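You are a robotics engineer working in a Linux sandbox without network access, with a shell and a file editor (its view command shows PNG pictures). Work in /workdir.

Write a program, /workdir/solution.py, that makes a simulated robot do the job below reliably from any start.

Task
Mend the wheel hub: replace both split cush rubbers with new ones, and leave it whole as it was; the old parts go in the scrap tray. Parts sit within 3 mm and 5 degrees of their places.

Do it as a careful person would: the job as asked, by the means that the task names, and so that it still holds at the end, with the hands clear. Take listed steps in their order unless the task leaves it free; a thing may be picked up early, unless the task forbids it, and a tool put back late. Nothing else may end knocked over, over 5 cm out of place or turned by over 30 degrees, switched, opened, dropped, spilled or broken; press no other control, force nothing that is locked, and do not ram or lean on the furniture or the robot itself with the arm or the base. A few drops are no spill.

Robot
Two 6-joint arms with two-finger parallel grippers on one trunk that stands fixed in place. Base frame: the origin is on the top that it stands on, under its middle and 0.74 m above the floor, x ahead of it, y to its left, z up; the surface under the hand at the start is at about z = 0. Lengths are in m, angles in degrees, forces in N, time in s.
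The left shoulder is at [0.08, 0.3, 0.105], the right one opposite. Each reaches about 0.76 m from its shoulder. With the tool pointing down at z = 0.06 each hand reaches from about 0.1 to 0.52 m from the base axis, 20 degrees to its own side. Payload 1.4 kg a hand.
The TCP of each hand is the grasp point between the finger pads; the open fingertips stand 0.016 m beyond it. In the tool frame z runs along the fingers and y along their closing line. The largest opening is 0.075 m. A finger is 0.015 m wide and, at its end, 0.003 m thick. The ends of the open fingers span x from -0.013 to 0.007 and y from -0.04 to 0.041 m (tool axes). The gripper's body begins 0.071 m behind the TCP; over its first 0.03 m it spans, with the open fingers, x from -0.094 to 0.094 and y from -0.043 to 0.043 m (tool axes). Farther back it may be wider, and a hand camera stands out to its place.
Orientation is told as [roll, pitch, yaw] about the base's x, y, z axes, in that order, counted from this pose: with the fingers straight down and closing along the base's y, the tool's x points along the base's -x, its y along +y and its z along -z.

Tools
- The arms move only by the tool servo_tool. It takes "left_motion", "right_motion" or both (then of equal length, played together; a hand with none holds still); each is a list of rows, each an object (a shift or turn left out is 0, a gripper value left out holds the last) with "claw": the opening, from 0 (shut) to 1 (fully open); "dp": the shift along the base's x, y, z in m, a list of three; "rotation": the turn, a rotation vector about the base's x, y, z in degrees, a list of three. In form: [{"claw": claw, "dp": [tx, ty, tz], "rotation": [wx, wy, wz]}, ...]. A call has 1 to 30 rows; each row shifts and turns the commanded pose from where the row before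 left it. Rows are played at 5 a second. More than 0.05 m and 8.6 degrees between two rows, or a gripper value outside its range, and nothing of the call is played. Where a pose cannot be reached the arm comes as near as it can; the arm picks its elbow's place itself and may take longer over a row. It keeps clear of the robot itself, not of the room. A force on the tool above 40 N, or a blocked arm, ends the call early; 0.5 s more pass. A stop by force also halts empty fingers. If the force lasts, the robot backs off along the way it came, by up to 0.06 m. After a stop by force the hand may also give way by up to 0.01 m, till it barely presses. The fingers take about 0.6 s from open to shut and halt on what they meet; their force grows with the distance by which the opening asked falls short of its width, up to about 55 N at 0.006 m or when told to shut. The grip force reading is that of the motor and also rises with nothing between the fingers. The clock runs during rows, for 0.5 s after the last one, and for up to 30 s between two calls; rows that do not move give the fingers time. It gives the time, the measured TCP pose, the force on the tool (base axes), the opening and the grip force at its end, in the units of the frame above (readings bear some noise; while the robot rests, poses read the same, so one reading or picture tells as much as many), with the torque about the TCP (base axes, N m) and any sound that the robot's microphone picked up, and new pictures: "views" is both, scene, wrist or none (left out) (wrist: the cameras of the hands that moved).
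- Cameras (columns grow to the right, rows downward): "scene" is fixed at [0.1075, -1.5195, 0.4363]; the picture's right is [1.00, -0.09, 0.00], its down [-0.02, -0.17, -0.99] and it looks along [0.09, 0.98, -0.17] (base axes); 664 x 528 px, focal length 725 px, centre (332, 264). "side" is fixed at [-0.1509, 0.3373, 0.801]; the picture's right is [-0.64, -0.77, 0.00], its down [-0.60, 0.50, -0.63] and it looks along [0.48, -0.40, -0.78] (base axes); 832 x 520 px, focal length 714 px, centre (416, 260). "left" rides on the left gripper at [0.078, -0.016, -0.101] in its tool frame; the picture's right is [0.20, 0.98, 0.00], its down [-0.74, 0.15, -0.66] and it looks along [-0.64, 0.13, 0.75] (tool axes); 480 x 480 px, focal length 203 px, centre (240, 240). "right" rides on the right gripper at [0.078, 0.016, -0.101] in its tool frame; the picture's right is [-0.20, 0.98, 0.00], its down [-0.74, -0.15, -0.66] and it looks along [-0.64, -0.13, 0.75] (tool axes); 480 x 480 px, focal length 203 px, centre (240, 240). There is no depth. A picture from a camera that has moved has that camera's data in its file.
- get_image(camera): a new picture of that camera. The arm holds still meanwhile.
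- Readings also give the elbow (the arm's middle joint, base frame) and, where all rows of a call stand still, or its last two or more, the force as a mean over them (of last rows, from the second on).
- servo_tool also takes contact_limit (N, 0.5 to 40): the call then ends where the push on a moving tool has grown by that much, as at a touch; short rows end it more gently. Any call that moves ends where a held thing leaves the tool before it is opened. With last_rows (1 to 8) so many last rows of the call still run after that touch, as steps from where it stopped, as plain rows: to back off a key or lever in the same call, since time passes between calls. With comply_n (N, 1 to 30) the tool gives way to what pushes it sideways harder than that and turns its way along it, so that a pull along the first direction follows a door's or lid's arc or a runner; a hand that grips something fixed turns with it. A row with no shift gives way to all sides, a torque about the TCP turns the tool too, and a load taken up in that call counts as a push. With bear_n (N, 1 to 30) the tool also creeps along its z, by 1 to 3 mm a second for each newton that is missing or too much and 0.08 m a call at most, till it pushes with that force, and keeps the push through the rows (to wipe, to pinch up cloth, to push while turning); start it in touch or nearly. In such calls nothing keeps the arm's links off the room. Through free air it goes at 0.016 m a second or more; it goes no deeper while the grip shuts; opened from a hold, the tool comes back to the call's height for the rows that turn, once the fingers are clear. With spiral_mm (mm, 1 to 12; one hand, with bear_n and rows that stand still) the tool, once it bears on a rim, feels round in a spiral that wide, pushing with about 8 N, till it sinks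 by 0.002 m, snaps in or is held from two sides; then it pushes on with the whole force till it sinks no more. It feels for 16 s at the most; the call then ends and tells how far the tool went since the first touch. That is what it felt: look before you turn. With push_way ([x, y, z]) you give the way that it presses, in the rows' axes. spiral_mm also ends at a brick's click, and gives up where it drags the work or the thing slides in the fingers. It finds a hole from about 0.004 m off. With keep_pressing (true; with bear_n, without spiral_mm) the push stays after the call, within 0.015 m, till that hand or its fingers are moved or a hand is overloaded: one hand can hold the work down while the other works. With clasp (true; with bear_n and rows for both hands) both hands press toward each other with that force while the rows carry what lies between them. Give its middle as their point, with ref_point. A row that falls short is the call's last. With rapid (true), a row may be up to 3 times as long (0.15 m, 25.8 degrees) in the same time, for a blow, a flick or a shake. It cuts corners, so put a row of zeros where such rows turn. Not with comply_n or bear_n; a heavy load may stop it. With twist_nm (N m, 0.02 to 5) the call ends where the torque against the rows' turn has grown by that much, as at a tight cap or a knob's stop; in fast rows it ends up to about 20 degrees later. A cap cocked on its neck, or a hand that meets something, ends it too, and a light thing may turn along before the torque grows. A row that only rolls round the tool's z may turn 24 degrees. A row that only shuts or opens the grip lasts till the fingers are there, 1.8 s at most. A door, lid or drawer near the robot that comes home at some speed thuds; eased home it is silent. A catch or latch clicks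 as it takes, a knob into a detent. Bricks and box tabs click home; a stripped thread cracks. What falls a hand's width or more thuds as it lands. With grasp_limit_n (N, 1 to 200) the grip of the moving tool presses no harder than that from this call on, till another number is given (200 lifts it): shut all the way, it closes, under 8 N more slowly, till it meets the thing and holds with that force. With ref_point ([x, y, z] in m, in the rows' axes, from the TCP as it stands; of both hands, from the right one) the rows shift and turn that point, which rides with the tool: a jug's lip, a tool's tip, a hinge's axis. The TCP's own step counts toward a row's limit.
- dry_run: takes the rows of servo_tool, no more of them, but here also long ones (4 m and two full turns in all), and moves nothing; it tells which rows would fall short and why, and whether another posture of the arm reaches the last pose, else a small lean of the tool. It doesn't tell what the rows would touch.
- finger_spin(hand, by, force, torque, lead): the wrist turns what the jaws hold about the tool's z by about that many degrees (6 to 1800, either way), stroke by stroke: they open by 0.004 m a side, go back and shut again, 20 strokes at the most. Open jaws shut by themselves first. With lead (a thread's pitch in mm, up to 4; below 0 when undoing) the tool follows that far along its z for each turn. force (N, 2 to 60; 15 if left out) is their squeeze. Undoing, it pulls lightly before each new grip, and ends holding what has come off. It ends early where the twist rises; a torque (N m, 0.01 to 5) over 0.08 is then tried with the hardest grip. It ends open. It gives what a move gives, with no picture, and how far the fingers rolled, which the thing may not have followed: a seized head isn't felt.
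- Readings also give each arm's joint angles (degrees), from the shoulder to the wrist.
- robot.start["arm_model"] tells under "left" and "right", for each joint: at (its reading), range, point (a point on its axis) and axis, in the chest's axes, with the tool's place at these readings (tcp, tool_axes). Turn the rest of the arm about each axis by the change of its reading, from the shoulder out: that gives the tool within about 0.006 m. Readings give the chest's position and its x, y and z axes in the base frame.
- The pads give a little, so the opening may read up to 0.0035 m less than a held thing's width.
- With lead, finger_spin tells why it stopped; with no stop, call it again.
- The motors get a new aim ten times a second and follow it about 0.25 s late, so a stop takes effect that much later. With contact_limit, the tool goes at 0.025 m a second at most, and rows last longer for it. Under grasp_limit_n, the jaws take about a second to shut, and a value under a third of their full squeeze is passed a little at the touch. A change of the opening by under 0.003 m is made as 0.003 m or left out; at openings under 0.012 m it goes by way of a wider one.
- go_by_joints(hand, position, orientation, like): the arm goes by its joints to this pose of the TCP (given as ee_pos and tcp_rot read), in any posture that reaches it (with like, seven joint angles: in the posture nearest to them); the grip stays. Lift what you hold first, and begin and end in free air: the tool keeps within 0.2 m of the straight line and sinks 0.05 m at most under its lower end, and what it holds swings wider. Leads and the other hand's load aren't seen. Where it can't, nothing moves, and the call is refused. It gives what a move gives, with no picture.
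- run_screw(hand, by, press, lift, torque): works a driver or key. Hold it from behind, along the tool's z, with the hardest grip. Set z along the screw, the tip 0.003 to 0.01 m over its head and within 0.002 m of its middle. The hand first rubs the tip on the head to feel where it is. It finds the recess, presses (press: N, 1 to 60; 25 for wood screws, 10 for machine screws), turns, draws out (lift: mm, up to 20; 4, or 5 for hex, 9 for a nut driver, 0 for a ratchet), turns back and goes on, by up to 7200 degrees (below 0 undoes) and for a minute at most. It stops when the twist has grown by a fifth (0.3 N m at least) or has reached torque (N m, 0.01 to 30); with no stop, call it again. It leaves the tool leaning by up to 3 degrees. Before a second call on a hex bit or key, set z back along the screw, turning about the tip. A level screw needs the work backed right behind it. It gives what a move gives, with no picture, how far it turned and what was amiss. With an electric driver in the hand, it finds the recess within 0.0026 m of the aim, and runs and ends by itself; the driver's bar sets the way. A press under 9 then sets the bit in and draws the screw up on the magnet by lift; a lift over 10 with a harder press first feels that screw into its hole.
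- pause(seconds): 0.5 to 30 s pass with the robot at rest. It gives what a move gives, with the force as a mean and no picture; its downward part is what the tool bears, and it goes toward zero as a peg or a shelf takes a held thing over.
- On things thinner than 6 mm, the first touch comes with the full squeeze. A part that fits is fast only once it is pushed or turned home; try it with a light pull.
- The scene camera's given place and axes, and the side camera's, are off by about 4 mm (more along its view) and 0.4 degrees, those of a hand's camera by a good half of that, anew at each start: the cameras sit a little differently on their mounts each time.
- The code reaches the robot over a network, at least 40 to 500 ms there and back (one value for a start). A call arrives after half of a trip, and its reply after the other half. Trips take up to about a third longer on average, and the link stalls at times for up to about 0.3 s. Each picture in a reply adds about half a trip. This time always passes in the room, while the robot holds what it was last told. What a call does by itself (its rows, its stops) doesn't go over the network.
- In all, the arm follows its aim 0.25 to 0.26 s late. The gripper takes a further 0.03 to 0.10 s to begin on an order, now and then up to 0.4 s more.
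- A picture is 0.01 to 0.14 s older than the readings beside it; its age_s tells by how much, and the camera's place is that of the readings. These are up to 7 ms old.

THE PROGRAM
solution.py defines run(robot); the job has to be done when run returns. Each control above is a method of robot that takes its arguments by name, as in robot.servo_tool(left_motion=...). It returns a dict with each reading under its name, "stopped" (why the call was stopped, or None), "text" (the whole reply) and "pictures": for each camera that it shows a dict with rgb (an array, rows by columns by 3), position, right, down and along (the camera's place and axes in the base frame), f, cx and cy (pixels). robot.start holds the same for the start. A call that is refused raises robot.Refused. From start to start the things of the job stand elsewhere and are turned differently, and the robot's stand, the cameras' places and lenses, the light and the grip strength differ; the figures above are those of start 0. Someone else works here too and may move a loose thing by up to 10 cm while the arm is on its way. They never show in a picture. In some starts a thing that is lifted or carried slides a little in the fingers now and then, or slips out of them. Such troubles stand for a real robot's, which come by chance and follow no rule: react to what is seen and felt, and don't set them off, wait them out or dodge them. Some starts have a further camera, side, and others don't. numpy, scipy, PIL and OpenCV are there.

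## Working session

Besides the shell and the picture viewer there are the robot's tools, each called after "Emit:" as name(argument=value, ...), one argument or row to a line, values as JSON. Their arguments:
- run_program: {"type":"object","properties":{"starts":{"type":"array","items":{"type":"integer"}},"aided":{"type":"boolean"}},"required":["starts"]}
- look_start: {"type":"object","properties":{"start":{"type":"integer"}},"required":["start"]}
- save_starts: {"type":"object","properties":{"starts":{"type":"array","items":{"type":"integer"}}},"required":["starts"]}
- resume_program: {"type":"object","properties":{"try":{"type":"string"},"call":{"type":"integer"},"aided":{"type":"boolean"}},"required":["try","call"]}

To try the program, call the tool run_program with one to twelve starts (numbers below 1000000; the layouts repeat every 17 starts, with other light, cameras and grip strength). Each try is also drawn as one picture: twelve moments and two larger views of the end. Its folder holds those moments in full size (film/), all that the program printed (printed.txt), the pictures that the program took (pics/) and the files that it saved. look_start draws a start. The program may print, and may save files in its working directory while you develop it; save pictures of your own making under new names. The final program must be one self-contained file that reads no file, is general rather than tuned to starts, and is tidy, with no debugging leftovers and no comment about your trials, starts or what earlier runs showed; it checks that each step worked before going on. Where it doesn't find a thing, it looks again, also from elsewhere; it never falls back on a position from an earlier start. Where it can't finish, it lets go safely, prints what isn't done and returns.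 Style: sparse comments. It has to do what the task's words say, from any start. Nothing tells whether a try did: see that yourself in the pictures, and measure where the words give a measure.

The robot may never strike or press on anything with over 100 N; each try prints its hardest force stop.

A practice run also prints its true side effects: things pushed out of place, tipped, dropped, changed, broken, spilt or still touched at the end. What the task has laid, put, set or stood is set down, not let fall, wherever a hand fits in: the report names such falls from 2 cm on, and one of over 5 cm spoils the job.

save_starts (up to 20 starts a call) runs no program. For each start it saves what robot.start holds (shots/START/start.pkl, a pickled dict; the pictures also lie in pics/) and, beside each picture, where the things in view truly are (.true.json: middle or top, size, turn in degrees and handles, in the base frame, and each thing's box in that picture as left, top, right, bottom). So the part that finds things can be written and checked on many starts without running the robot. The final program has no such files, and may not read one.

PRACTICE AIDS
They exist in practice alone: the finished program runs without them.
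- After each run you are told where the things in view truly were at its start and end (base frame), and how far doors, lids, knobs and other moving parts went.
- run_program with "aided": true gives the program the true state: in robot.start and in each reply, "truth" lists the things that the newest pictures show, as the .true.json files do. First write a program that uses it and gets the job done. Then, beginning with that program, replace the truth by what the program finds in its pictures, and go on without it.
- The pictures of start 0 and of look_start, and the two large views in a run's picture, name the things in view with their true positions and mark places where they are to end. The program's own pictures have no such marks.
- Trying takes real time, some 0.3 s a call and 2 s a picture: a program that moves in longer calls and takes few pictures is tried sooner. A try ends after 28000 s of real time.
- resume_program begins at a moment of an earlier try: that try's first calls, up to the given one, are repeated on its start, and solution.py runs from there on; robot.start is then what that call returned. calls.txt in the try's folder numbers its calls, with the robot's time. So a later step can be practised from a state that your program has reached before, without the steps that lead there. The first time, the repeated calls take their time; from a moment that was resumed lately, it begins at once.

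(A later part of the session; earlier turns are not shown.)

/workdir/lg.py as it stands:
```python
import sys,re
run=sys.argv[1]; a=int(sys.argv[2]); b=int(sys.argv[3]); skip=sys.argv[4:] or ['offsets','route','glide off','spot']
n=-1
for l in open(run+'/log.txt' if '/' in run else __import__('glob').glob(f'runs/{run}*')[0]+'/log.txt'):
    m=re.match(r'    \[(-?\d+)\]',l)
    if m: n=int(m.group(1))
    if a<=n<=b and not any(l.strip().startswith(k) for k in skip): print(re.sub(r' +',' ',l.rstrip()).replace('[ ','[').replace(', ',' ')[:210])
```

```bash
cd /workdir && python3 lg.py 012_start0 80 102 | grep -v "^ *carrier\b.*0\.[0-9]*$" | cut -c1-170; echo; python3 lg.py 012_start1 78 97 | grep -E "TRUTH|hub|hold|mount" | cut -c1-150
```

```text
 [80] t 174.8 right [0.2761 -0.0333 0.0807] [1.3 -7.7 52.5] F [-2.4 -3.7 -1.4] w 0.0258 31.7
 TRUTH cush ru [0.273 -0.027 0.062] 162.0 2
 hub [313.4 1.5 62.7] rot [0.7 -0.8 0. ] 0.89
 seat [(0.5 0.72) (4.1 0.62) (9.1 0.47)]
 pushed 0.011 0.5 [-2.4 -3.7 -1.4]
 [81] t 176.1 right [0.2744 -0.0344 0.0805] [1.3 -7.3 52.6] F [1.3 -0.1 1.0] w 0.0418 0.0
 [82] t 177.5 right [0.2745 -0.0348 0.1102] [1.3 -7.3 52.5] F [0.2 -0.2 -0.1] w 0.0418 0.1
 hub [313.3 1.5 62.6] rot [0.4 0.1 0.4] 0.86
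 seat [(0.5 0.85) (7.7 0.31) (7.7 0.31)]
 seat error 0.5
 [83] t 179.4 right [0.3287 0.0094 0.1666] [1.0 -18.6 53.0] F [-2.3 -3.5 -1.4] w 0.0748 0.1
 hub [315.7 -0.2 61.9] rot [0.4 -0.1 -0.1] 0.88
 pockets ['good' 'good' 'good' 'good' 'good']
 seat [(-0.2 0.95) (-0.2 0.95) (12.0 0.39)]
 seat [(1.2 0.93) (1.2 0.93) (11.4 0.38)]
 seat [(-0.1 0.9) (-0.1 0.9) (10.0 0.32)]
 seat [(2.5 0.77) (2.6 0.77) (2.6 0.77)]
 seat [(0.0 0.9) (0.0 0.9) (15.4 0.33)]
 seat errors [np.float64(-0.2) np.float64(1.2) np.float64(-0.1) np.float64(2.5) np.float64(0.0)]
 take carrier right [1.95 0.99] [27. -8. 127. 54. 88. -3.]
 [84] t 181.3 right [0.3109 -0.008 0.1355] [1.6 -6.8 39.1] F [-3.2 -3.3 -2.3] w 0.0748 0.1
 hub [314.7 -0.5 62.1] rot [0.2 -0.2 0. ] 0.88
 [85] t 184.2 right [0.244 -0.2012 0.1039] [1.0 -6.6 30.4] F [0.2 0.3 0.5] w 0.06 0.0
 [86] t 185.8 right [0.2471 -0.2021 0.0706] [1.6 -6.4 28.1] F [-0.5 0.1 0.8] w 0.06 0.0
 [87] t 187.5 right [0.2456 -0.2024 0.0538] [1.6 -6.4 27.8] F [0.1 0.8 1.3] w 0.06 0.0
 [88] t 188.7 right [0.2452 -0.2023 0.0534] [1.7 -6.3 27.8] F [0.4 0.6 0.6] w 0.0476 54.8
 TRUTH sprocke [0.248 -0.198 0.026] -101.0 0; axle sp [0.248 -0.198 0.056] -101.0 0
 [89] t 190.8 right [0.2457 -0.203 0.0854] [1.7 -6.1 27.8] F [-0.3 -0.1 -8.0] w 0.0476 55.0
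 TRUTH sprocke [0.248 -0.199 0.058] -101.0 0; axle sp [0.248 -0.199 0.088] -101.0 0
 [90] t 191.8 right [0.2445 -0.2026 0.0902] [1.7 -6.1 27.9] F [0.2 -0.1 -8.5] w 0.0476 55.5
 TRUTH sprocke [0.247 -0.199 0.062] -101.0 0; axle sp [0.248 -0.199 0.092] -101.0 0
 hold [11. -1.1 109.1] rot [53.5 -164.1 -4.4] world [248.1 -198. -20.2] rot [-0.3 0.3 -10.6]
 [91] t 196.2 right [0.3111 -0.0098 0.1438] [1.3 -6.5 38.6] F [-3.4 -4.9 -9.1] w 0.0476 55.1
 TRUTH sprocke [0.311 -0.001 0.114] -91.0 0; axle sp [0.311 -0.001 0.144] -91.0 0
 hold [11.5 -1.3 109. ] rot [53.5 -163.7 -4.5] world [315. -1.3 32.7] rot [-0.2 -0.1 0. ]
 [92] t 197.4 right [0.3105 -0.0107 0.1359] [1.6 -6.7 38.5] F [3.7 3.8 -4.5] w 0.0476 54.6
 TRUTH sprocke [0.31 -0.002 0.106] -91.0 0; axle sp [0.31 -0.001 0.135] -91.0 0
 [93] t 198.4 right [0.3105 -0.009 0.1369] [1.6 -6.9 38.6] F [-2.9 -1.8 -8.3] w 0.0476 54.9
 TRUTH sprocke [0.311 -0.001 0.107] -91.0 0; axle sp [0.311 0.0 0.137] -91.0 0
 [94] t 199.4 right [0.3105 -0.0099 0.1348] [1.6 -6.7 38.5] F [0.9 1.2 -5.3] w 0.0476 55.0
 TRUTH sprocke [0.311 -0.001 0.105] -91.0 0
 [95] t 200.9 right [0.3121 -0.0086 0.1261] [1.7 -7.6 38.9] F [-0.9 0.9 1.8] w 0.0476 54.9
 TRUTH cush ru [0.273 -0.027 0.062] 162.0 1; sprocke [0.311 0.0 0.098] -90.0 2; axle sp [0.312 0.001 0.128] -90.0 2
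 hold [17.5 -0. 107.8] rot [52.8 -160.6 -5.3] world [311.4 -0.9 15.5] rot [-0.7 2.1 0.2]
 mount [0. 0.] 15.9 [-0.9 0.9 1.8]
 [96] t 202.3 right [0.3118 -0.0087 0.1381] [1.7 -7.0 38.8] F [-2.5 -2.2 -9.5] w 0.0476 55.5
 TRUTH sprocke [0.311 0.0 0.108] -90.0 3; axle sp [0.312 0.001 0.138] -90.0 3
 hold [17.3 -0.1 107.7] rot [52.7 -160.5 -5.3] world [310.5 -1.6 27.6] rot [-1.1 2.8 0.2]
 [97] t 203.7 right [0.308 -0.0125 0.1339] [0.7 -9.3 38.7] F [2.8 3.4 -5.2] w 0.0476 54.6
 TRUTH sprocke [0.309 -0.005 0.104] -91.0 1; axle sp [0.309 -0.004 0.134] -91.0 1
 [98] t 204.7 right [0.3083 -0.0119 0.1345] [0.7 -10.3 38.7] F [3.5 2.5 -5.7] w 0.0476 55.0
 TRUTH sprocke [0.31 -0.004 0.105] -91.0 0; axle sp [0.309 -0.003 0.135] -91.0 0
 [99] t 206.2 right [0.31 -0.0102 0.1268] [1.3 -10.9 38.9] F [2.5 1.8 2.9] w 0.0476 54.9
 TRUTH sprocke [0.31 -0.001 0.099] -91.0 1; axle sp [0.31 0.0 0.129] -90.0 1
 hold [17.9 -0.2 107.7] rot [52.9 -160.2 -5.6] world [314.4 0.6 16.8] rot [0.7 -0.4 -0. ]
 mount [0.0022 0. ] 17.2 [2.5 1.8 2.9]
 [100] t 207.6 right [0.3093 -0.0116 0.1392] [1.1 -10.2 39.0] F [-3.0 -2.1 -7.2] w 0.0476 54.5
 TRUTH sprocke [0.309 -0.002 0.11] -91.0 0; axle sp [0.309 -0.002 0.14] -90.0 0
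 hold [17.7 -0.3 107.8] rot [53. -160.1 -5.5] world [313.2 -1.9 29. ] rot [0.2 0.1 -0. ]
 [101] t 208.8 right [0.3117 -0.0098 0.1352] [0.8 -10.2 39.0] F [-2.2 -2.4 -7.3] w 0.0476 54.5
 TRUTH sprocke [0.312 -0.001 0.106] -91.0 0; axle sp [0.312 0.0 0.136] -90.0 0
 [102] t 209.8 right [0.3123 -0.0094 0.1341] [0.9 -10.3 39.0] F [4.5 6.5 -4.4] w 0.0476 54.9
 TRUTH sprocke [0.312 0.0 0.105] -91.0 0; axle sp [0.312 0.001 0.135] -90.0 0

 TRUTH cush ru [0.223 -0.028 0.069] -156.0 0
 hub [262.5 1.1 62.6] rot [1. -0.6 0.8] 0.93
 TRUTH cush ru [0.223 -0.028 0.062] -156.0 0
 hub [262.6 0.8 62.5] rot [1. -0.6 0.9] 0.97
 hub [262.6 1. 62.6] rot [0.7 -0.1 0.6] 1.0
 hub [264. 0.9 62.4] rot [0.5 -0.2 -0. ] 0.98
 hub [261.9 0.6 62.5] rot [0. 0.3 -0.1] 0.98
 TRUTH sprocke [0.221 -0.196 0.058] -122.0 1; axle sp [0.221 -0.196 0.088] -122.0 1
 TRUTH sprocke [0.219 -0.198 0.061] -122.0 1; axle sp [0.219 -0.198 0.091] -122.0 1
 hold [-2.5 -0.6 108.9] rot [-55.5 171.2 0.3] world [218.2 -198.8 -20.3] rot [-0.8 -0.2 -31.4]
 TRUTH sprocke [0.262 -0.006 0.115] -162.0 0; axle sp [0.262 -0.006 0.145] -162.0 0
 hold [-1.9 -0.5 109.1] rot [55.6 -171.1 -0.3] world [261.7 -3.7 34. ] rot [-0.3 0.1 -72. ]
 TRUTH sprocke [0.261 -0.002 0.106] -163.0 1; axle sp [0.261 -0.002 0.136] -163.0 1
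 TRUTH cush ru [0.222 -0.028 0.062] -156.0 1; sprocke [0.259 0.001 0.096] -162.0 4; axle sp [0.257 0.002 0.126] -162.0 4
 hold [-10. -1. 108.9] rot [-55.3 166.6 -1.6] world [264.6 -0.6 14.8] rot [0.2 -4. -72.5]
 mount [0. 0.] 14.9 [0.9 1.9 -1.5]
 TRUTH cush ru [0.223 -0.028 0.062] -156.0 1; sprocke [0.26 0.0 0.083] -162.0 1; axle sp [0.259 0.0 0.113] -162.0 1
 hold [-4.6 -0.5 108.8] rot [-56.1 169.6 -0.6] world [260.5 2.5 1. ] rot [0.6 -0.4 -72.1]
 mounted [-2.1 -0.5 1.1] rot [0.9 -0. 0.1] [4.3 3.2 5.8]
 TRUTH cush ru [0.274 0.044 0.062] 32.0 1; sprocke [0.26 0.0 0.082] -162.0 0; axle sp [0.26 -0.001 0.112] -162.0 0
```

```bash
cd /workdir && ls && wc -l src/*.py && cat src/1_geometry.py src/2_vision.py
```

```text
base.py
build.py
e_cal.py
e_pull.py
e_push.py
e_survey.py
fitdim.py
fitfing.py
lg.py
mont.py
o-01_right.jpg
o000_right.jpg
o001_right.jpg
o002_right.jpg
o003_right.jpg
o004_right.jpg
o005_right.jpg
o006_right.jpg
o007_right.jpg
o008_right.jpg
o009_right.jpg
o010_right.jpg
o011_right.jpg
o012_right.jpg
o013_right.jpg
o014_right.jpg
pics
runs
shots
solution.py
src
start0
t_cal.py
t_cal2.py
t_cal3.py
t_cal4.py
t_cal5.py
t_fk.py
t_mask.py
t_rub.py
t_run.py
t_shape.py
t_sq.py
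t_survey.py
t_truth.py
util.py
v
vis.py
   99 src/1_geometry.py
  252 src/2_vision.py
  159 src/3_find.py
  109 src/4_kinematics.py
  157 src/5_arm.py
   90 src/6_scene.py
  397 src/7_job.py
   65 src/9_dbg.py
 1328 total
"""Replace the split cush rubbers of a wheel hub, guided by the hand cameras."""
import itertools

import cv2
import numpy as np
from scipy.optimize import least_squares
from scipy.spatial.distance import cdist
from scipy.spatial.transform import Rotation

X, Y, Z = np.eye(3)
DEG = np.pi / 180
inv = np.linalg.inv
norm = np.linalg.norm

# Part sizes. Hub and carrier share one frame when assembled, with its origin on the bench.
FACE_Z, RIM_R, FLANGE_R, FLANGE_Z, FOOT_Z, FLANGE_T = 0.0626, 0.066, 0.076, 0.0446, 0.0084, 0.004
POCKET_R, SEAT_Z, PROUD_Z = 0.0163, 0.048, 0.076
RUBBER_R, RUBBER_H, BEVEL = 0.01475, 0.028, 0.0009
PIN_Z, PLATE_Z, PLATE_T, BOLT_Z, BOSS_Z, SPACER_Z = 0.056, 0.09, 0.0055, 0.0963, 0.108, 0.126
TIP_R, ROOT_R, RECESS_R, BOSS_R, SPACER_R, BOLT_R = 0.0839, 0.0765, 0.036, 0.024, 0.013, 0.0069
TEETH, FIFTH = 40, 72 * DEG
TRAY_HALF, TRAY_FLOOR, TRAY_H = np.array([0.075, 0.055]), 0.004, 0.03
LEAFLET_HALF, LEAFLET_H, LEAFLET_RUN, LEAFLET_DEPTH = 0.21, 0.265, 0.15, 0.193


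class Retry(Exception):
    """A step did not work; look again and try anew."""


class Stuck(Exception):
    """The job cannot be finished."""


def turn(vector):
    return Rotation.from_rotvec(vector).as_matrix()


def spin(axis, angle):
    return turn(np.multiply.outer(angle, axis).reshape(-1, 3)).reshape(np.shape(angle) + (3, 3))


def rotvec(R):
    return Rotation.from_matrix(R).as_rotvec()


def pose(p=(0, 0, 0), R=np.eye(3)):
    T = np.zeros(np.broadcast_shapes(np.shape(p)[:-1], np.shape(R)[:-2]) + (4, 4))
    T[..., :3, :3], T[..., :3, 3], T[..., 3, 3] = R, p, 1
    return T


def apply(T, P):
    P = np.asarray(P, float)
    if P.ndim == 1:
        return T[..., :3, :3] @ P + T[..., :3, 3]
    return P @ np.swapaxes(T[..., :3, :3], -1, -2) + T[..., None, :3, 3]


def raised(T, height):
    return pose(Z * height) @ T


def yaw_of(T):
    return np.arctan2(T[1, 0] - T[0, 1], T[0, 0] + T[1, 1])


def tilt_of(T):
    return np.arccos(np.clip(T[2, 2], -1, 1))


def upright(xy, z=0.0, yaw=0.0):
    return pose((xy[0], xy[1], z), spin(Z, yaw))


def wrap(angle, period=2 * np.pi):
    return (angle + period / 2) % period - period / 2


def unit(v):
    return v / np.maximum(norm(v, axis=-1, keepdims=True), 1e-12)


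def polar(r, angle, z):
    return np.stack(np.broadcast_arrays(r * np.cos(angle), r * np.sin(angle), z), -1).astype(float)


def ring(r, z, n, phase=0.0):
    return polar(r, phase + np.arange(n) * 2 * np.pi / n, z)


def lattice(*axes):
    return np.stack(np.meshgrid(*axes, indexing="ij"), -1).reshape(-1, len(axes)).astype(float)


def ramp(value, low, high):
    return np.clip((value - low) / (high - low), 0, 1)


POCKETS = ring(0.046, 0, 5)


class View:
    """A picture with its camera pose and maps of colour classes (+1 yes, -1 no, 0 hidden)."""

    def __init__(self, picture):
        self.picture = picture  # dbg
        self.image = cv2.GaussianBlur(np.asarray(picture["rgb"], np.float32), (0, 0), 0.6)
        U, _, V = np.linalg.svd(np.array([picture["right"], picture["down"], picture["along"]]).T)
        self.T = pose(picture["position"], U @ V)
        self.f = float(picture["f"])
        self.centre = np.array([picture["cx"], picture["cy"]]) - 0.5
        self.open = np.ones(self.image.shape[:2], np.float32)
        r, g, b = cv2.split(cv2.GaussianBlur(self.image, (0, 0), 0.8) + 4)
        red, blue = np.log(r / g), np.log(b / g)
        green = ramp(red, -0.14, -0.26) * ramp(red + blue, -0.13, -0.28) * ramp(blue, 0.2, 0.1)
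        bench = np.median(g[green > 0.8]) if (green > 0.8).sum() > 500 else np.median(g)
        dark = ramp(g / bench, 0.85, 0.6) * ramp(red - blue, 0.35, 0.2)
        green *= ramp(g / bench, 0.3, 0.5)
        scarlet = ramp(red, 0.4, 0.65) * ramp(blue, -0.55, -0.4)
        warm = ramp(red - blue, 0.1, 0.3) * ramp(red, -0.08, 0.02) * (1 - scarlet)
        black = dark * (1 - green)
        self.classes = {"bench": green, "red": scarlet, "warm": warm, "black": black,
                        "tan": warm * ramp(blue, -0.65, -0.45),
                        "grey": (1 - green) * (1 - warm) * (1 - scarlet) * (1 - black)}

    @property
    def eye(self):
        return self.T[:3, 3]

    def project(self, P):
        q = (P - self.eye) @ self.T[:3, :3]
        return self.centre + self.f * q[..., :2] / np.maximum(q[..., 2:], 1e-4)

    @staticmethod
    def sample(image, uv):
        grid = np.clip(uv, -1e4, 1e4).astype(np.float32).reshape(-1, uv.shape[-2], 2)
        return cv2.remap(image, grid, None, cv2.INTER_LINEAR).reshape(uv.shape[:-1] + image.shape[2:])

    def shows(self, name, P):
        return self.sample((2 * self.classes[name] - 1) * self.open, self.project(P))

    def share(self, P):
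        """How much of these points is in sight."""
        return (self.sample(self.open, self.project(P)) > 0.99).mean()

    def cover(self, P):
        """Mark the outline round these points as hidden."""
        outline = cv2.convexHull(np.clip(self.project(P), -5e3, 5e3).round().astype(np.int32))
        cv2.fillConvexPoly(self.open, outline, 0)


def search(views, T, terms, spread, pivot=(0, 0, 0), first=600):
    """Random search round T for the pose at which the marked points show the expected colours."""
    random = np.random.default_rng(0)
    spread = np.array(spread, float)
    for level in range(9):
        step = random.uniform(-1, 1, (300 if level else first, 6)) * spread * 0.55 ** level
        step[0] = 0
        centre = apply(T, pivot)
        poses = pose(centre + step[:, :3], turn(step[:, 3:])) @ pose(-centre) @ T
        score = sum(weight * view.shows(name, apply(poses, P)).mean(1)
                    for name, P, weight in terms for view in views)
        T = poses[score.argmax()]
    return T, score.max() / sum(abs(weight) for _, _, weight in terms)


def best_yaw(view, T, terms):
    poses = T @ pose(R=spin(Z, np.arange(-36, 36) * DEG))
    return poses[sum(weight * view.shows(name, apply(poses, P)).mean(1) for name, P, weight in terms).argmax()]


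def on_pockets(r, z, n):
    return (POCKETS[:, None] + ring(r, z, n)).reshape(-1, 3)


def frame_of(half, z, n=6):
    side = np.linspace(-1, 1, n)
    flat = np.vstack([lattice(side, [-1, 1]), lattice([-1, 1], side)]) * half
    return np.column_stack([flat, np.full(len(flat), z)])


CARRIER_DISC = [("warm", np.vstack([ring(r, PLATE_Z, 24, r * 99) for r in (0.057, 0.066, 0.074)]), 1.0),
                ("warm", np.vstack([ring(r, PLATE_Z - 0.003, 24, r * 99) for r in (0.089, 0.096)]), -0.8),
                ("warm", np.vstack([ring(r, PLATE_Z, 12) for r in (0.015, 0.031)]), -0.6)]
CARRIER_BOLTS = [("warm", on_pockets(0.004, BOLT_Z - 0.002, 5), -0.5),
                 ("warm", np.vstack([ring(0.046, PLATE_Z, 5, a * DEG) for a in (16, 36, 56)]), 0.3)]
HUB_DISC = [("bench", np.vstack([ring(0.062, FACE_Z, 24), ring(0.072, FLANGE_Z, 24), ring(0.072, FOOT_Z, 24)]), -1.0),
            ("bench", np.vstack([ring(0.084, z, 24, z * 99) for z in (FOOT_Z, FLANGE_Z)]), 0.6),
            ("grey", np.vstack([ring(0.02, FACE_Z, 12), ring(0.008, FACE_Z, 6)]), 0.8)]
HUB_RUBBERS = [("grey", on_pockets(0.0105, PROUD_Z - 0.003, 8), -1.0),
               ("grey", np.vstack([ring(r, FACE_Z + 0.003, 5, FIFTH / 2) for r in (0.035, 0.046, 0.057)]), 0.6)]
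TRAY_DISC = [("red", np.vstack([ring(0.015, 0.015, 8), ring(0.04, 0.015, 16)]), 1.0), ("red", ring(0.11, 0.015, 24), -0.5)]
TRAY_SHAPE = [("red", np.vstack([frame_of(TRAY_HALF * 0.5, TRAY_FLOOR), frame_of(TRAY_HALF - 0.007, 0.026)]), 1.0),
              ("red", np.vstack([frame_of(TRAY_HALF + 0.008, z) for z in (0, TRAY_H)]), -1.0)]
SLOPE = np.array([[1, 0, LEAFLET_H / LEAFLET_RUN], Y, Z])
LEAFLET_SHAPE = [("bench", lattice([0.004, 0.012, 0.03, 0.06], np.linspace(-0.2, 0.2, 21), [0]) @ SLOPE, -1.0),
                 ("bench", lattice([-0.006, -0.015], np.linspace(-0.2, 0.2, 21), [0]), 0.8),
                 ("bench", lattice([0.005, 0.02], [-0.24, -0.222, 0.222, 0.24], [0]) @ SLOPE, 0.25)]

# Edge models are rows of point, tangent, colour step from outside to inside (0: any), and visibility.
WARMER, DARKER = np.array([1.0, 0, -1]), np.array([-0.5, -0.5, -0.5])
GREYER, BLACKER = np.array([1.0, -1, 1]), np.array([0.5, -1.5, 0.5])
STEP = {"good": DARKER, "split": WARMER, "empty": np.zeros(3)}
RUBBER_PROFILE = np.array([(RUBBER_R - BEVEL, RUBBER_H), (RUBBER_R, RUBBER_H - BEVEL), (RUBBER_R, BEVEL), (RUBBER_R - BEVEL, 0)])
RUBBER = np.vstack([ring(r, z, 36) for r, z in RUBBER_PROFILE])
CARRIER = np.vstack([ring(TIP_R + 0.001, z, 40) for z in (PLATE_Z, PLATE_Z - PLATE_T)] + [ring(0.015, SPACER_Z, 12)])


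def edge_rows(P, tangent, colour, visible=True):
    return np.column_stack([P, np.broadcast_to(tangent, P.shape), np.broadcast_to(colour, P.shape),
                            np.broadcast_to(visible, len(P))])


def hidden(P, eye, cylinders):
    ray, out = eye - P, np.zeros(len(P), bool)
    for x, y, r, low, high in cylinders:
        near, far = np.maximum((low - P[:, 2]) / ray[:, 2], 0), np.minimum((high - P[:, 2]) / ray[:, 2], 1)
        offset = P[:, :2] - (x, y)
        t = -(offset * ray[:, :2]).sum(1) / np.maximum((ray[:, :2] ** 2).sum(1), 1e-12)
        t = np.clip(t, near, np.maximum(near, far))
        out |= (far > near + 1e-4) & (norm(offset + t[:, None] * ray[:, :2], axis=1) < r)
    return out


def seen_on(P, eye, z):
    return P + (eye - P) * ((z - P[:, 2]) / (eye[2] - P[:, 2]))[:, None]


def outline(eye, centre, profile, colour, n, cylinders=(), wanted=None):
    """The silhouette of a round thing with this (radius, height) profile, listed from the top down."""
    out, profile = ring(1, 0, n), np.array(profile)
    reach, steps = ((eye - centre) * out).sum(1)[:, None], np.diff(profile, axis=0)
    facing = (eye[2] - profile[:-1, 1]) * steps[:, 0] > (reach - profile[:-1, 0]) * steps[:, 1]
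    corner = np.cumprod(facing, 1).sum(1)
    P = centre + out * profile[corner, :1] + profile[corner, 1:] * Z
    return edge_rows(P, np.cross(Z, out), colour, (corner < (wanted or len(profile))) & ~hidden(P, eye, cylinders))


def carrier_edges(eye):
    angles = ((np.arange(TEETH)[:, None] + [-0.3, -0.1, 0.1, 0.3]) * 2 * np.pi / TEETH).ravel()
    corners = polar(np.tile([ROOT_R, TIP_R, TIP_R, ROOT_R], TEETH), angles, PLATE_Z)
    sides = np.roll(corners, -1, 0) - corners
    flank = np.arange(4 * TEETH) % 4 != 1
    P, tangent = (corners + sides / 2)[flank], unit(sides)[flank]
    out = np.cross(tangent, Z)
    P[:, 2] -= PLATE_T * (((eye - P) * out).sum(1) > 0)
    tower = [(0, 0, BOSS_R + 0.002, 0.08, BOSS_Z + 0.001), (0, 0, SPACER_R + 0.002, 0.1, SPACER_Z + 0.001)]
    visible = ~hidden(P, eye, tower)
    for z in PLATE_Z - PLATE_T * np.array([0, 0.5, 1]):
        q = seen_on(P + 0.0012 * out, eye, z)
        phase = np.abs(wrap(np.arctan2(q[:, 1], q[:, 0]) * TEETH / (2 * np.pi), 1))
        visible &= norm(q[:, :2], axis=1) > np.interp(phase, [0.1, 0.3], [TIP_R, ROOT_R])
    bolts = [(x, y, BOLT_R + 0.0015, 0.08, BOLT_Z) for x, y, _ in POCKETS]
    recess = outline(eye, 0 * Z, [(RECESS_R, PLATE_Z)], -WARMER, 40, tower + bolts)
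    recess[:, 2] -= PLATE_T * (((eye - recess[:, :3]) * recess[:, :3])[:, :2].sum(1) < 0)
    heads = [outline(eye, c, [(BOLT_R, BOLT_Z), (BOLT_R, PLATE_Z)], -WARMER, 12, tower) for c in POCKETS]
    return np.vstack([edge_rows(P, tangent, WARMER, visible), recess] + heads)


def hub_edges(eye, kinds):
    """kinds tells for each pocket what it holds: good, split, empty, or None where that is not known."""
    rubbers = [(x, y, RUBBER_R + 0.0015, 0.06, PROUD_Z + 0.001)
               for (x, y, _), kind in zip(POCKETS, kinds) if kind != "empty"]
    drum = [(0, 0, RIM_R + 0.001, 0.04, FACE_Z)]
    rows = []
    for centre, kind in zip(POCKETS, kinds):
        others = [c for c in rubbers if norm(centre[:2] - c[:2]) > 0.01]
        if kind is not None:
            mouth = outline(eye, centre, [(POCKET_R, FACE_Z)], STEP[kind], 28, others)
            mouth[:, 9] *= ring(1, 0, 28) @ (eye - centre) > 0.03
            rows.append(mouth)
        if kind in ("good", "split"):
            rows.append(outline(eye, centre, RUBBER_PROFILE + (0, SEAT_Z), STEP[kind], 28, others, 2))
    rim = outline(eye, 0 * Z, [(RIM_R, FACE_Z), (RIM_R, FLANGE_Z)], GREYER, 72, rubbers, 1)
    flange = outline(eye, 0 * Z, [(FLANGE_R, FLANGE_Z), (FLANGE_R, FLANGE_Z - FLANGE_T)], GREYER, 72, rubbers + drum)
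    for edges, z in ((rim, FLANGE_Z), (flange, FOOT_Z)):
        edges[:, 9] *= norm(seen_on(edges[:, :3], eye, z)[:, :2], axis=1) > FLANGE_R + 0.002
    foot = outline(eye, 0 * Z, [(FLANGE_R, FOOT_Z), (FLANGE_R, FOOT_Z - FLANGE_T)], GREYER, 72,
                   drum + [(0, 0, FLANGE_R + 0.001, FLANGE_Z - FLANGE_T - 0.001, FLANGE_Z + 0.001)])
    return np.vstack(rows + [rim, flange, foot])


def silhouette(eye, P, colour, n=56):
    """The outline of the convex body round these points."""
    ray = unit(P.mean(0) - eye)
    across = unit(np.cross(ray, (0.3, 0.5, 0.1)))
    flat = (P - eye) @ np.array([across, np.cross(ray, across)]).T / ((P - eye) @ ray)[:, None]
    hull = cv2.convexHull(flat.astype(np.float32), clockwise=True, returnPoints=False)[:, 0]
    hull = np.r_[hull, hull[0]]
    way = np.r_[0, np.cumsum(norm(np.diff(flat[hull], axis=0), axis=1))]
    side, share = np.divmod(np.interp((np.arange(n) + 0.5) / n * way[-1], way, np.arange(len(way))), 1)
    start, step = P[hull[side.astype(int)]], np.diff(P[hull], axis=0)[side.astype(int)]
    return edge_rows(start + share[:, None] * step, unit(step), colour)


def finger_lines(side, opening):
    """The outer and the inner outline of a finger in the tool frame."""
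    outer = np.array([(0.008, 0.0016, 0.013), (0.0079, 0.004, 0), (0.0078, 0.007, -0.015),
                      (0.0077, 0.0135, -0.03), (0.0076, 0.0198, -0.045)])
    inner = np.array([(-0.0068, 0, 0.012), (-0.0174, 0, 0), (-0.0277, 0, -0.015), (-0.038, 0, -0.03)])
    return [(line + Y * opening / 2) * (1, side, 1) for line in (outer, inner)]


def finger_edges(opening):
    along = np.linspace(0.1, 0.9, 5)
    return np.vstack([edge_rows(a + np.outer(along, b - a), unit(b - a), 0 * Z)
                      for side in (1, -1) for line in finger_lines(side, opening) for a, b in zip(line, line[1:])])


def match_edges(view, T, edges, reach):
    """For each model edge, the nearest fitting edge in the picture across it."""
    uv = view.project(apply(T, edges[:, :3]))
    tangent = unit(view.project(apply(T, edges[:, :3] + 1e-4 * edges[:, 3:6])) - uv)
    normal = np.column_stack([-tangent[:, 1], tangent[:, 0]])
    offsets = np.arange(-reach - 1, reach + 1.01, 0.5)
    grid = uv[:, None] + offsets[:, None] * normal[:, None]
    profile, clear = view.sample(view.image, grid), view.sample(view.open, grid) > 0.99
    step, colour = profile[:, :-2] - profile[:, 2:], edges[:, None, 6:9]
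    strength = np.where(colour.any(2), (step * colour).sum(2), norm(step, axis=2))
    before, here, after = strength[:, :-2], strength[:, 1:-1], strength[:, 2:]
    peak = (here >= before) & (here >= after) & clear[:, :-4] & clear[:, 4:]
    score = np.where(peak, here * np.exp(-0.5 * (offsets[2:-2] / reach) ** 2), 0)
    best = np.arange(len(score)), score.argmax(1)
    bend = np.minimum(before[best] - 2 * here[best] + after[best], -1e-6)
    offset = offsets[2:-2][best[1]] + 0.25 * np.clip((before[best] - after[best]) / bend, -1, 1)
    seen = (edges[:, 9] > 0) & clear[:, len(offsets) // 2]
    return uv + offset[:, None] * normal, normal, ramp(score[best], 3, 12) * seen, seen


def track(view, T, model, pivot, reaches=(5, 4, 3, 2, 2), doubt=(0.03, 0.1)):
    """Fit the pose of an edge model. Gives the pose and the share of its edges in view that fit."""
    start = T
    prior = 0.3 / np.repeat(doubt, 6 // len(doubt)) ** 2
    for reach in reaches:
        edges = model(apply(inv(T), view.eye))
        goal, normal, weight, seen = match_edges(view, T, edges, reach)
        for _ in range(5):
            P, centre = apply(T, edges[:, :3]), apply(T, pivot)
            q = apply(inv(view.T), P)
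            depth = np.maximum(q[:, 2:], 0.01)
            error = ((goal - view.project(P)) * normal).sum(1)
            slope = np.hstack([normal, -(normal * q[:, :2]).sum(1, keepdims=True) / depth]) * view.f / depth
            slope = slope @ view.T[:3, :3].T
            J = np.hstack([slope, np.cross(P - centre, slope)])
            trust = weight / (1 + (error / (0.35 * reach)) ** 2) ** 2
            back = np.r_[apply(start, pivot) - centre, rotvec(start[:3, :3] @ T[:3, :3].T)]
            step = np.linalg.solve(J.T @ (J * trust[:, None]) + np.diag(prior), J.T @ (trust * error) + prior * back)
            T = pose(centre + step[:3], turn(step[3:])) @ pose(-centre) @ T
    fitting = (weight > 0.2) & (np.abs(error) < 1)
    view.drawn = getattr(view, "drawn", []) + [(view.project(apply(T, edges[seen, :3])), fitting[seen])]  # dbg
    return T, fitting.sum() / max(seen.sum(), 0.15 * len(seen))
```

```bash
cd /workdir && cat src/3_find.py
```

```text
def find_carrier(view, guess, spans=(0.015, 0.05, 0.14)):
    pivot = Z * PLATE_Z
    for span in spans:
        doubt = min(span, 0.05)
        T, _ = search([view], guess, CARRIER_DISC, (span, span, doubt / 2, 3 * doubt, 3 * doubt, 0), pivot, first=2500)
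        T = best_yaw(view, T, CARRIER_BOLTS)
        T, _ = search([view], T, CARRIER_DISC + CARRIER_BOLTS, (0.003, 0.003, 0.008, 0.06, 0.06, 0.05), pivot)
        starts = [guess] + [T @ pose(R=spin(Z, twist * DEG)) for twist in (0, -3, 3)]
        fits = [track(view, start, carrier_edges, pivot) for start in starts]
        T, quality = max(fits, key=lambda fit: fit[1])
        say("      carrier", brief(T, PLATE_Z), round(quality, 2))  # dbg
        if quality > 0.65:
            track(view, T, carrier_edges, pivot, (2,))  # dbg
            view.drawn = view.drawn[-1:]  # dbg
            return nearest_turn(T, guess)
    return None


def nearest_turn(T, guess):
    """Of the five like poses of hub or carrier, the one nearest to the guess."""
    twist = yaw_of(inv(guess) @ T)
    return T @ pose(R=spin(Z, wrap(twist, FIFTH) - twist))


def pocket_kinds(view, T):
    kinds = []
    for centre in POCKETS:
        P = apply(T, centre + ring(0.0105, PROUD_Z, 24))
        seen = view.sample(view.open, view.project(P)) > 0.99
        if seen.mean() < 0.6:
            kinds.append(None)
            continue
        tan, black, grey = ((view.shows(name, P)[seen] > 0).mean() for name in ("tan", "black", "grey"))
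        kinds.append("split" if tan > 0.5 else "good" if black > 0.7 else "empty" if grey > 0.4 else None)
    return kinds


def track_hub(view, guess, kinds):
    T, quality = track(view, guess, lambda eye: hub_edges(eye, kinds), Z * FACE_Z, (7, 5, 4, 3, 2, 2), (0.01, 0.03))
    say("      hub", brief(T, FACE_Z), round(quality, 2))  # dbg
    return T if quality > 0.75 else None


def find_hub(view, guess, spans=(0.012, 0.05, 0.14)):
    pivot = Z * FACE_Z
    for span in spans:
        T = guess
        if span > 0.02:
            T, _ = search([view], T, HUB_DISC, (span, span, 0, 0, 0, 0), pivot, first=1500)
            T = best_yaw(view, T, HUB_RUBBERS)
        T, _ = search([view], T, HUB_DISC + HUB_RUBBERS, (0.012, 0.012, 0.006, 0.03, 0.03, 0.1), pivot)
        T, _ = track(view, T, lambda eye: hub_edges(eye, pocket_kinds(view, T)), pivot, (6, 5, 4))
        kinds = pocket_kinds(view, T)
        T = track_hub(view, T, kinds)
        if T is not None and sum(kind in ("good", "split") for kind in kinds) >= 2:
            return nearest_turn(T, guess)
    return None


BENCH_X, BENCH_Y, CELL = np.arange(-0.15, 0.62, 0.004), np.arange(-0.5, 0.75, 0.004), 0.004
BENCH = lattice(BENCH_X, BENCH_Y, [0]).reshape(len(BENCH_X), len(BENCH_Y), 3)


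def bare_bench(views):
    """The cells of the bench that some picture shows bare."""
    return np.any([cv2.blur(view.shows("bench", BENCH), (3, 3)) > 0.6 for view in views], 0)


def spot_rubbers(views, kind, floor=0.0):
    """Places where something of a rubber's size and colour is on the bench, with scores, the surest first."""
    colour = "tan" if kind == "split" else "black"
    middle = BENCH + Z * (floor + RUBBER_H / 2)
    score = np.zeros(BENCH.shape[:2])
    for view in views:
        cells = np.nonzero(cv2.blur(view.shows(colour, middle), (5, 5)) > 0.05)
        if not 0 < len(cells[0]) < 30000:
            continue
        ray = unit(middle[cells] - view.eye)
        across = unit(np.cross(ray, Z + 1e-3 * X))
        axes = np.stack([across, np.cross(ray, across), ray], 1)
        inside, around = (ring(r, 0, 16) @ axes + middle[cells][:, None] for r in (0.012, 0.025))
        score[cells] += (ramp(-view.shows("bench", inside).mean(1), 0.3, 1)
                         * ramp(view.shows(colour, inside).mean(1), -0.6, 0)
                         * ramp(view.shows("bench", around).mean(1), -0.2, 1))
    for view in views:
        score *= cv2.blur(view.shows("bench", middle), (9, 9)) < 0.9
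    score = cv2.GaussianBlur(score, (3, 3), 0)
    places = []
    while score.max() > 0.2 and len(places) < 8:
        place = BENCH[np.unravel_index(score.argmax(), score.shape)]
        places.append((place[:2], score.max()))
        score[norm(BENCH - place, axis=2) < 0.033] = 0
    return places


def find_rubber(view, guess, kind, span):
    """A rubber that stands or lies on the bench within span of the guess."""
    def model(eye):
        return silhouette(eye, RUBBER, WARMER if kind == "split" else BLACKER)

    pivot, reaches = Z * RUBBER_H / 2, (6, 4, 3, 2, 2)
    places = [place for place, _ in spot_rubbers([view], kind) if norm(place - guess[:2]) < span]
    for place in sorted(places, key=lambda place: norm(place - guess[:2])):
        fits = [track(view, upright(place), model, pivot, reaches, (0.01, 0.01, 0.003, 0.005, 0.005, 0.005))]
        if fits[0][1] < 0.9:
            for yaw in np.arange(0, 180, 20) * DEG:
                T = upright(place, RUBBER_R, yaw) @ pose(R=spin(Y, np.pi / 2)) @ pose(-pivot)
                fits.append(track(view, T, model, pivot, reaches, (0.01, 0.01, 0.003, 0.005, 0.005, 0.3)))
        T, quality = max(fits, key=lambda fit: fit[1])
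        say("      rubber", brief(T, 0.014), [round(float(fit[1]), 2) for fit in fits])  # dbg
        track(view, T, model, pivot, (2,), (1e-5, 1e-5))  # dbg
        view.drawn = view.drawn[-1:]  # dbg
        if quality > 0.65 and abs(apply(T, pivot)[2] - RUBBER_H / 2) < 0.012:
            return T
    return None


def seat_height(view, seat, shape=RUBBER):
    """How far a good rubber stands out of this seat."""
    def model(eye):
        edges = silhouette(eye, shape, 0 * Z, 80)
        return edges[edges[:, 2] > FACE_Z - SEAT_Z + 0.004]

    fits = [track(view, raised(seat, height), model, 0 * Z, (4, 3, 2, 2), (1e-5, 1e-5, 0.005, 1e-4, 1e-4, 1e-4))
            for height in (0, 0.005, 0.011)]
    T, quality = max(fits, key=lambda fit: fit[1])
    track(view, T, model, 0 * Z, (2,), (1e-5, 1e-5))  # dbg
    view.drawn = view.drawn[:-4] + view.drawn[-1:]  # dbg
    say("      seat", [(round(1000 * float((fit[0] - seat)[2, 3]), 1), round(float(fit[1]), 2)) for fit in fits])  # dbg
    return (T - seat)[2, 3] if quality > 0.5 else np.inf


def spot(views, terms):
    """The three likeliest places on the bench for a round pattern."""
    grid = BENCH[::2, ::2].reshape(-1, 3)
    score = sum(weight * view.shows(name, grid[:, None] + P[::2]).mean(1) for name, P, weight in terms for view in views)
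    places = []
    for _ in range(3):
        places.append(upright(grid[score.argmax()]))
        score[norm(grid - places[-1][:3, 3], axis=1) < 0.08] = -np.inf
    return places


def find_tray(views):
    fits = [search(views, T, TRAY_SHAPE, (0.05, 0.05, 0, 0, 0, np.pi / 2), first=3000) for T in spot(views, TRAY_DISC)]
    T, score = max(fits, key=lambda fit: fit[1])
    say("      tray", brief(T), [round(float(f[1]), 2) for f in fits])  # dbg
    return T if score > 0.45 else None


def find_leaflet(views, hub):
    """The leaflet that stands behind the hub."""
    fits = [search(views, upright(hub[:2, 3] + (0.17, y)), LEAFLET_SHAPE, (0.05, 0.08, 0, 0, 0, 0.2), first=1500)
            for y in (-0.12, 0, 0.12)]
    T, score = max(fits, key=lambda fit: fit[1])
    say("      leaflet", brief(T), [round(float(f[1]), 2) for f in fits])  # dbg
    return T if score > 0.4 else None
```

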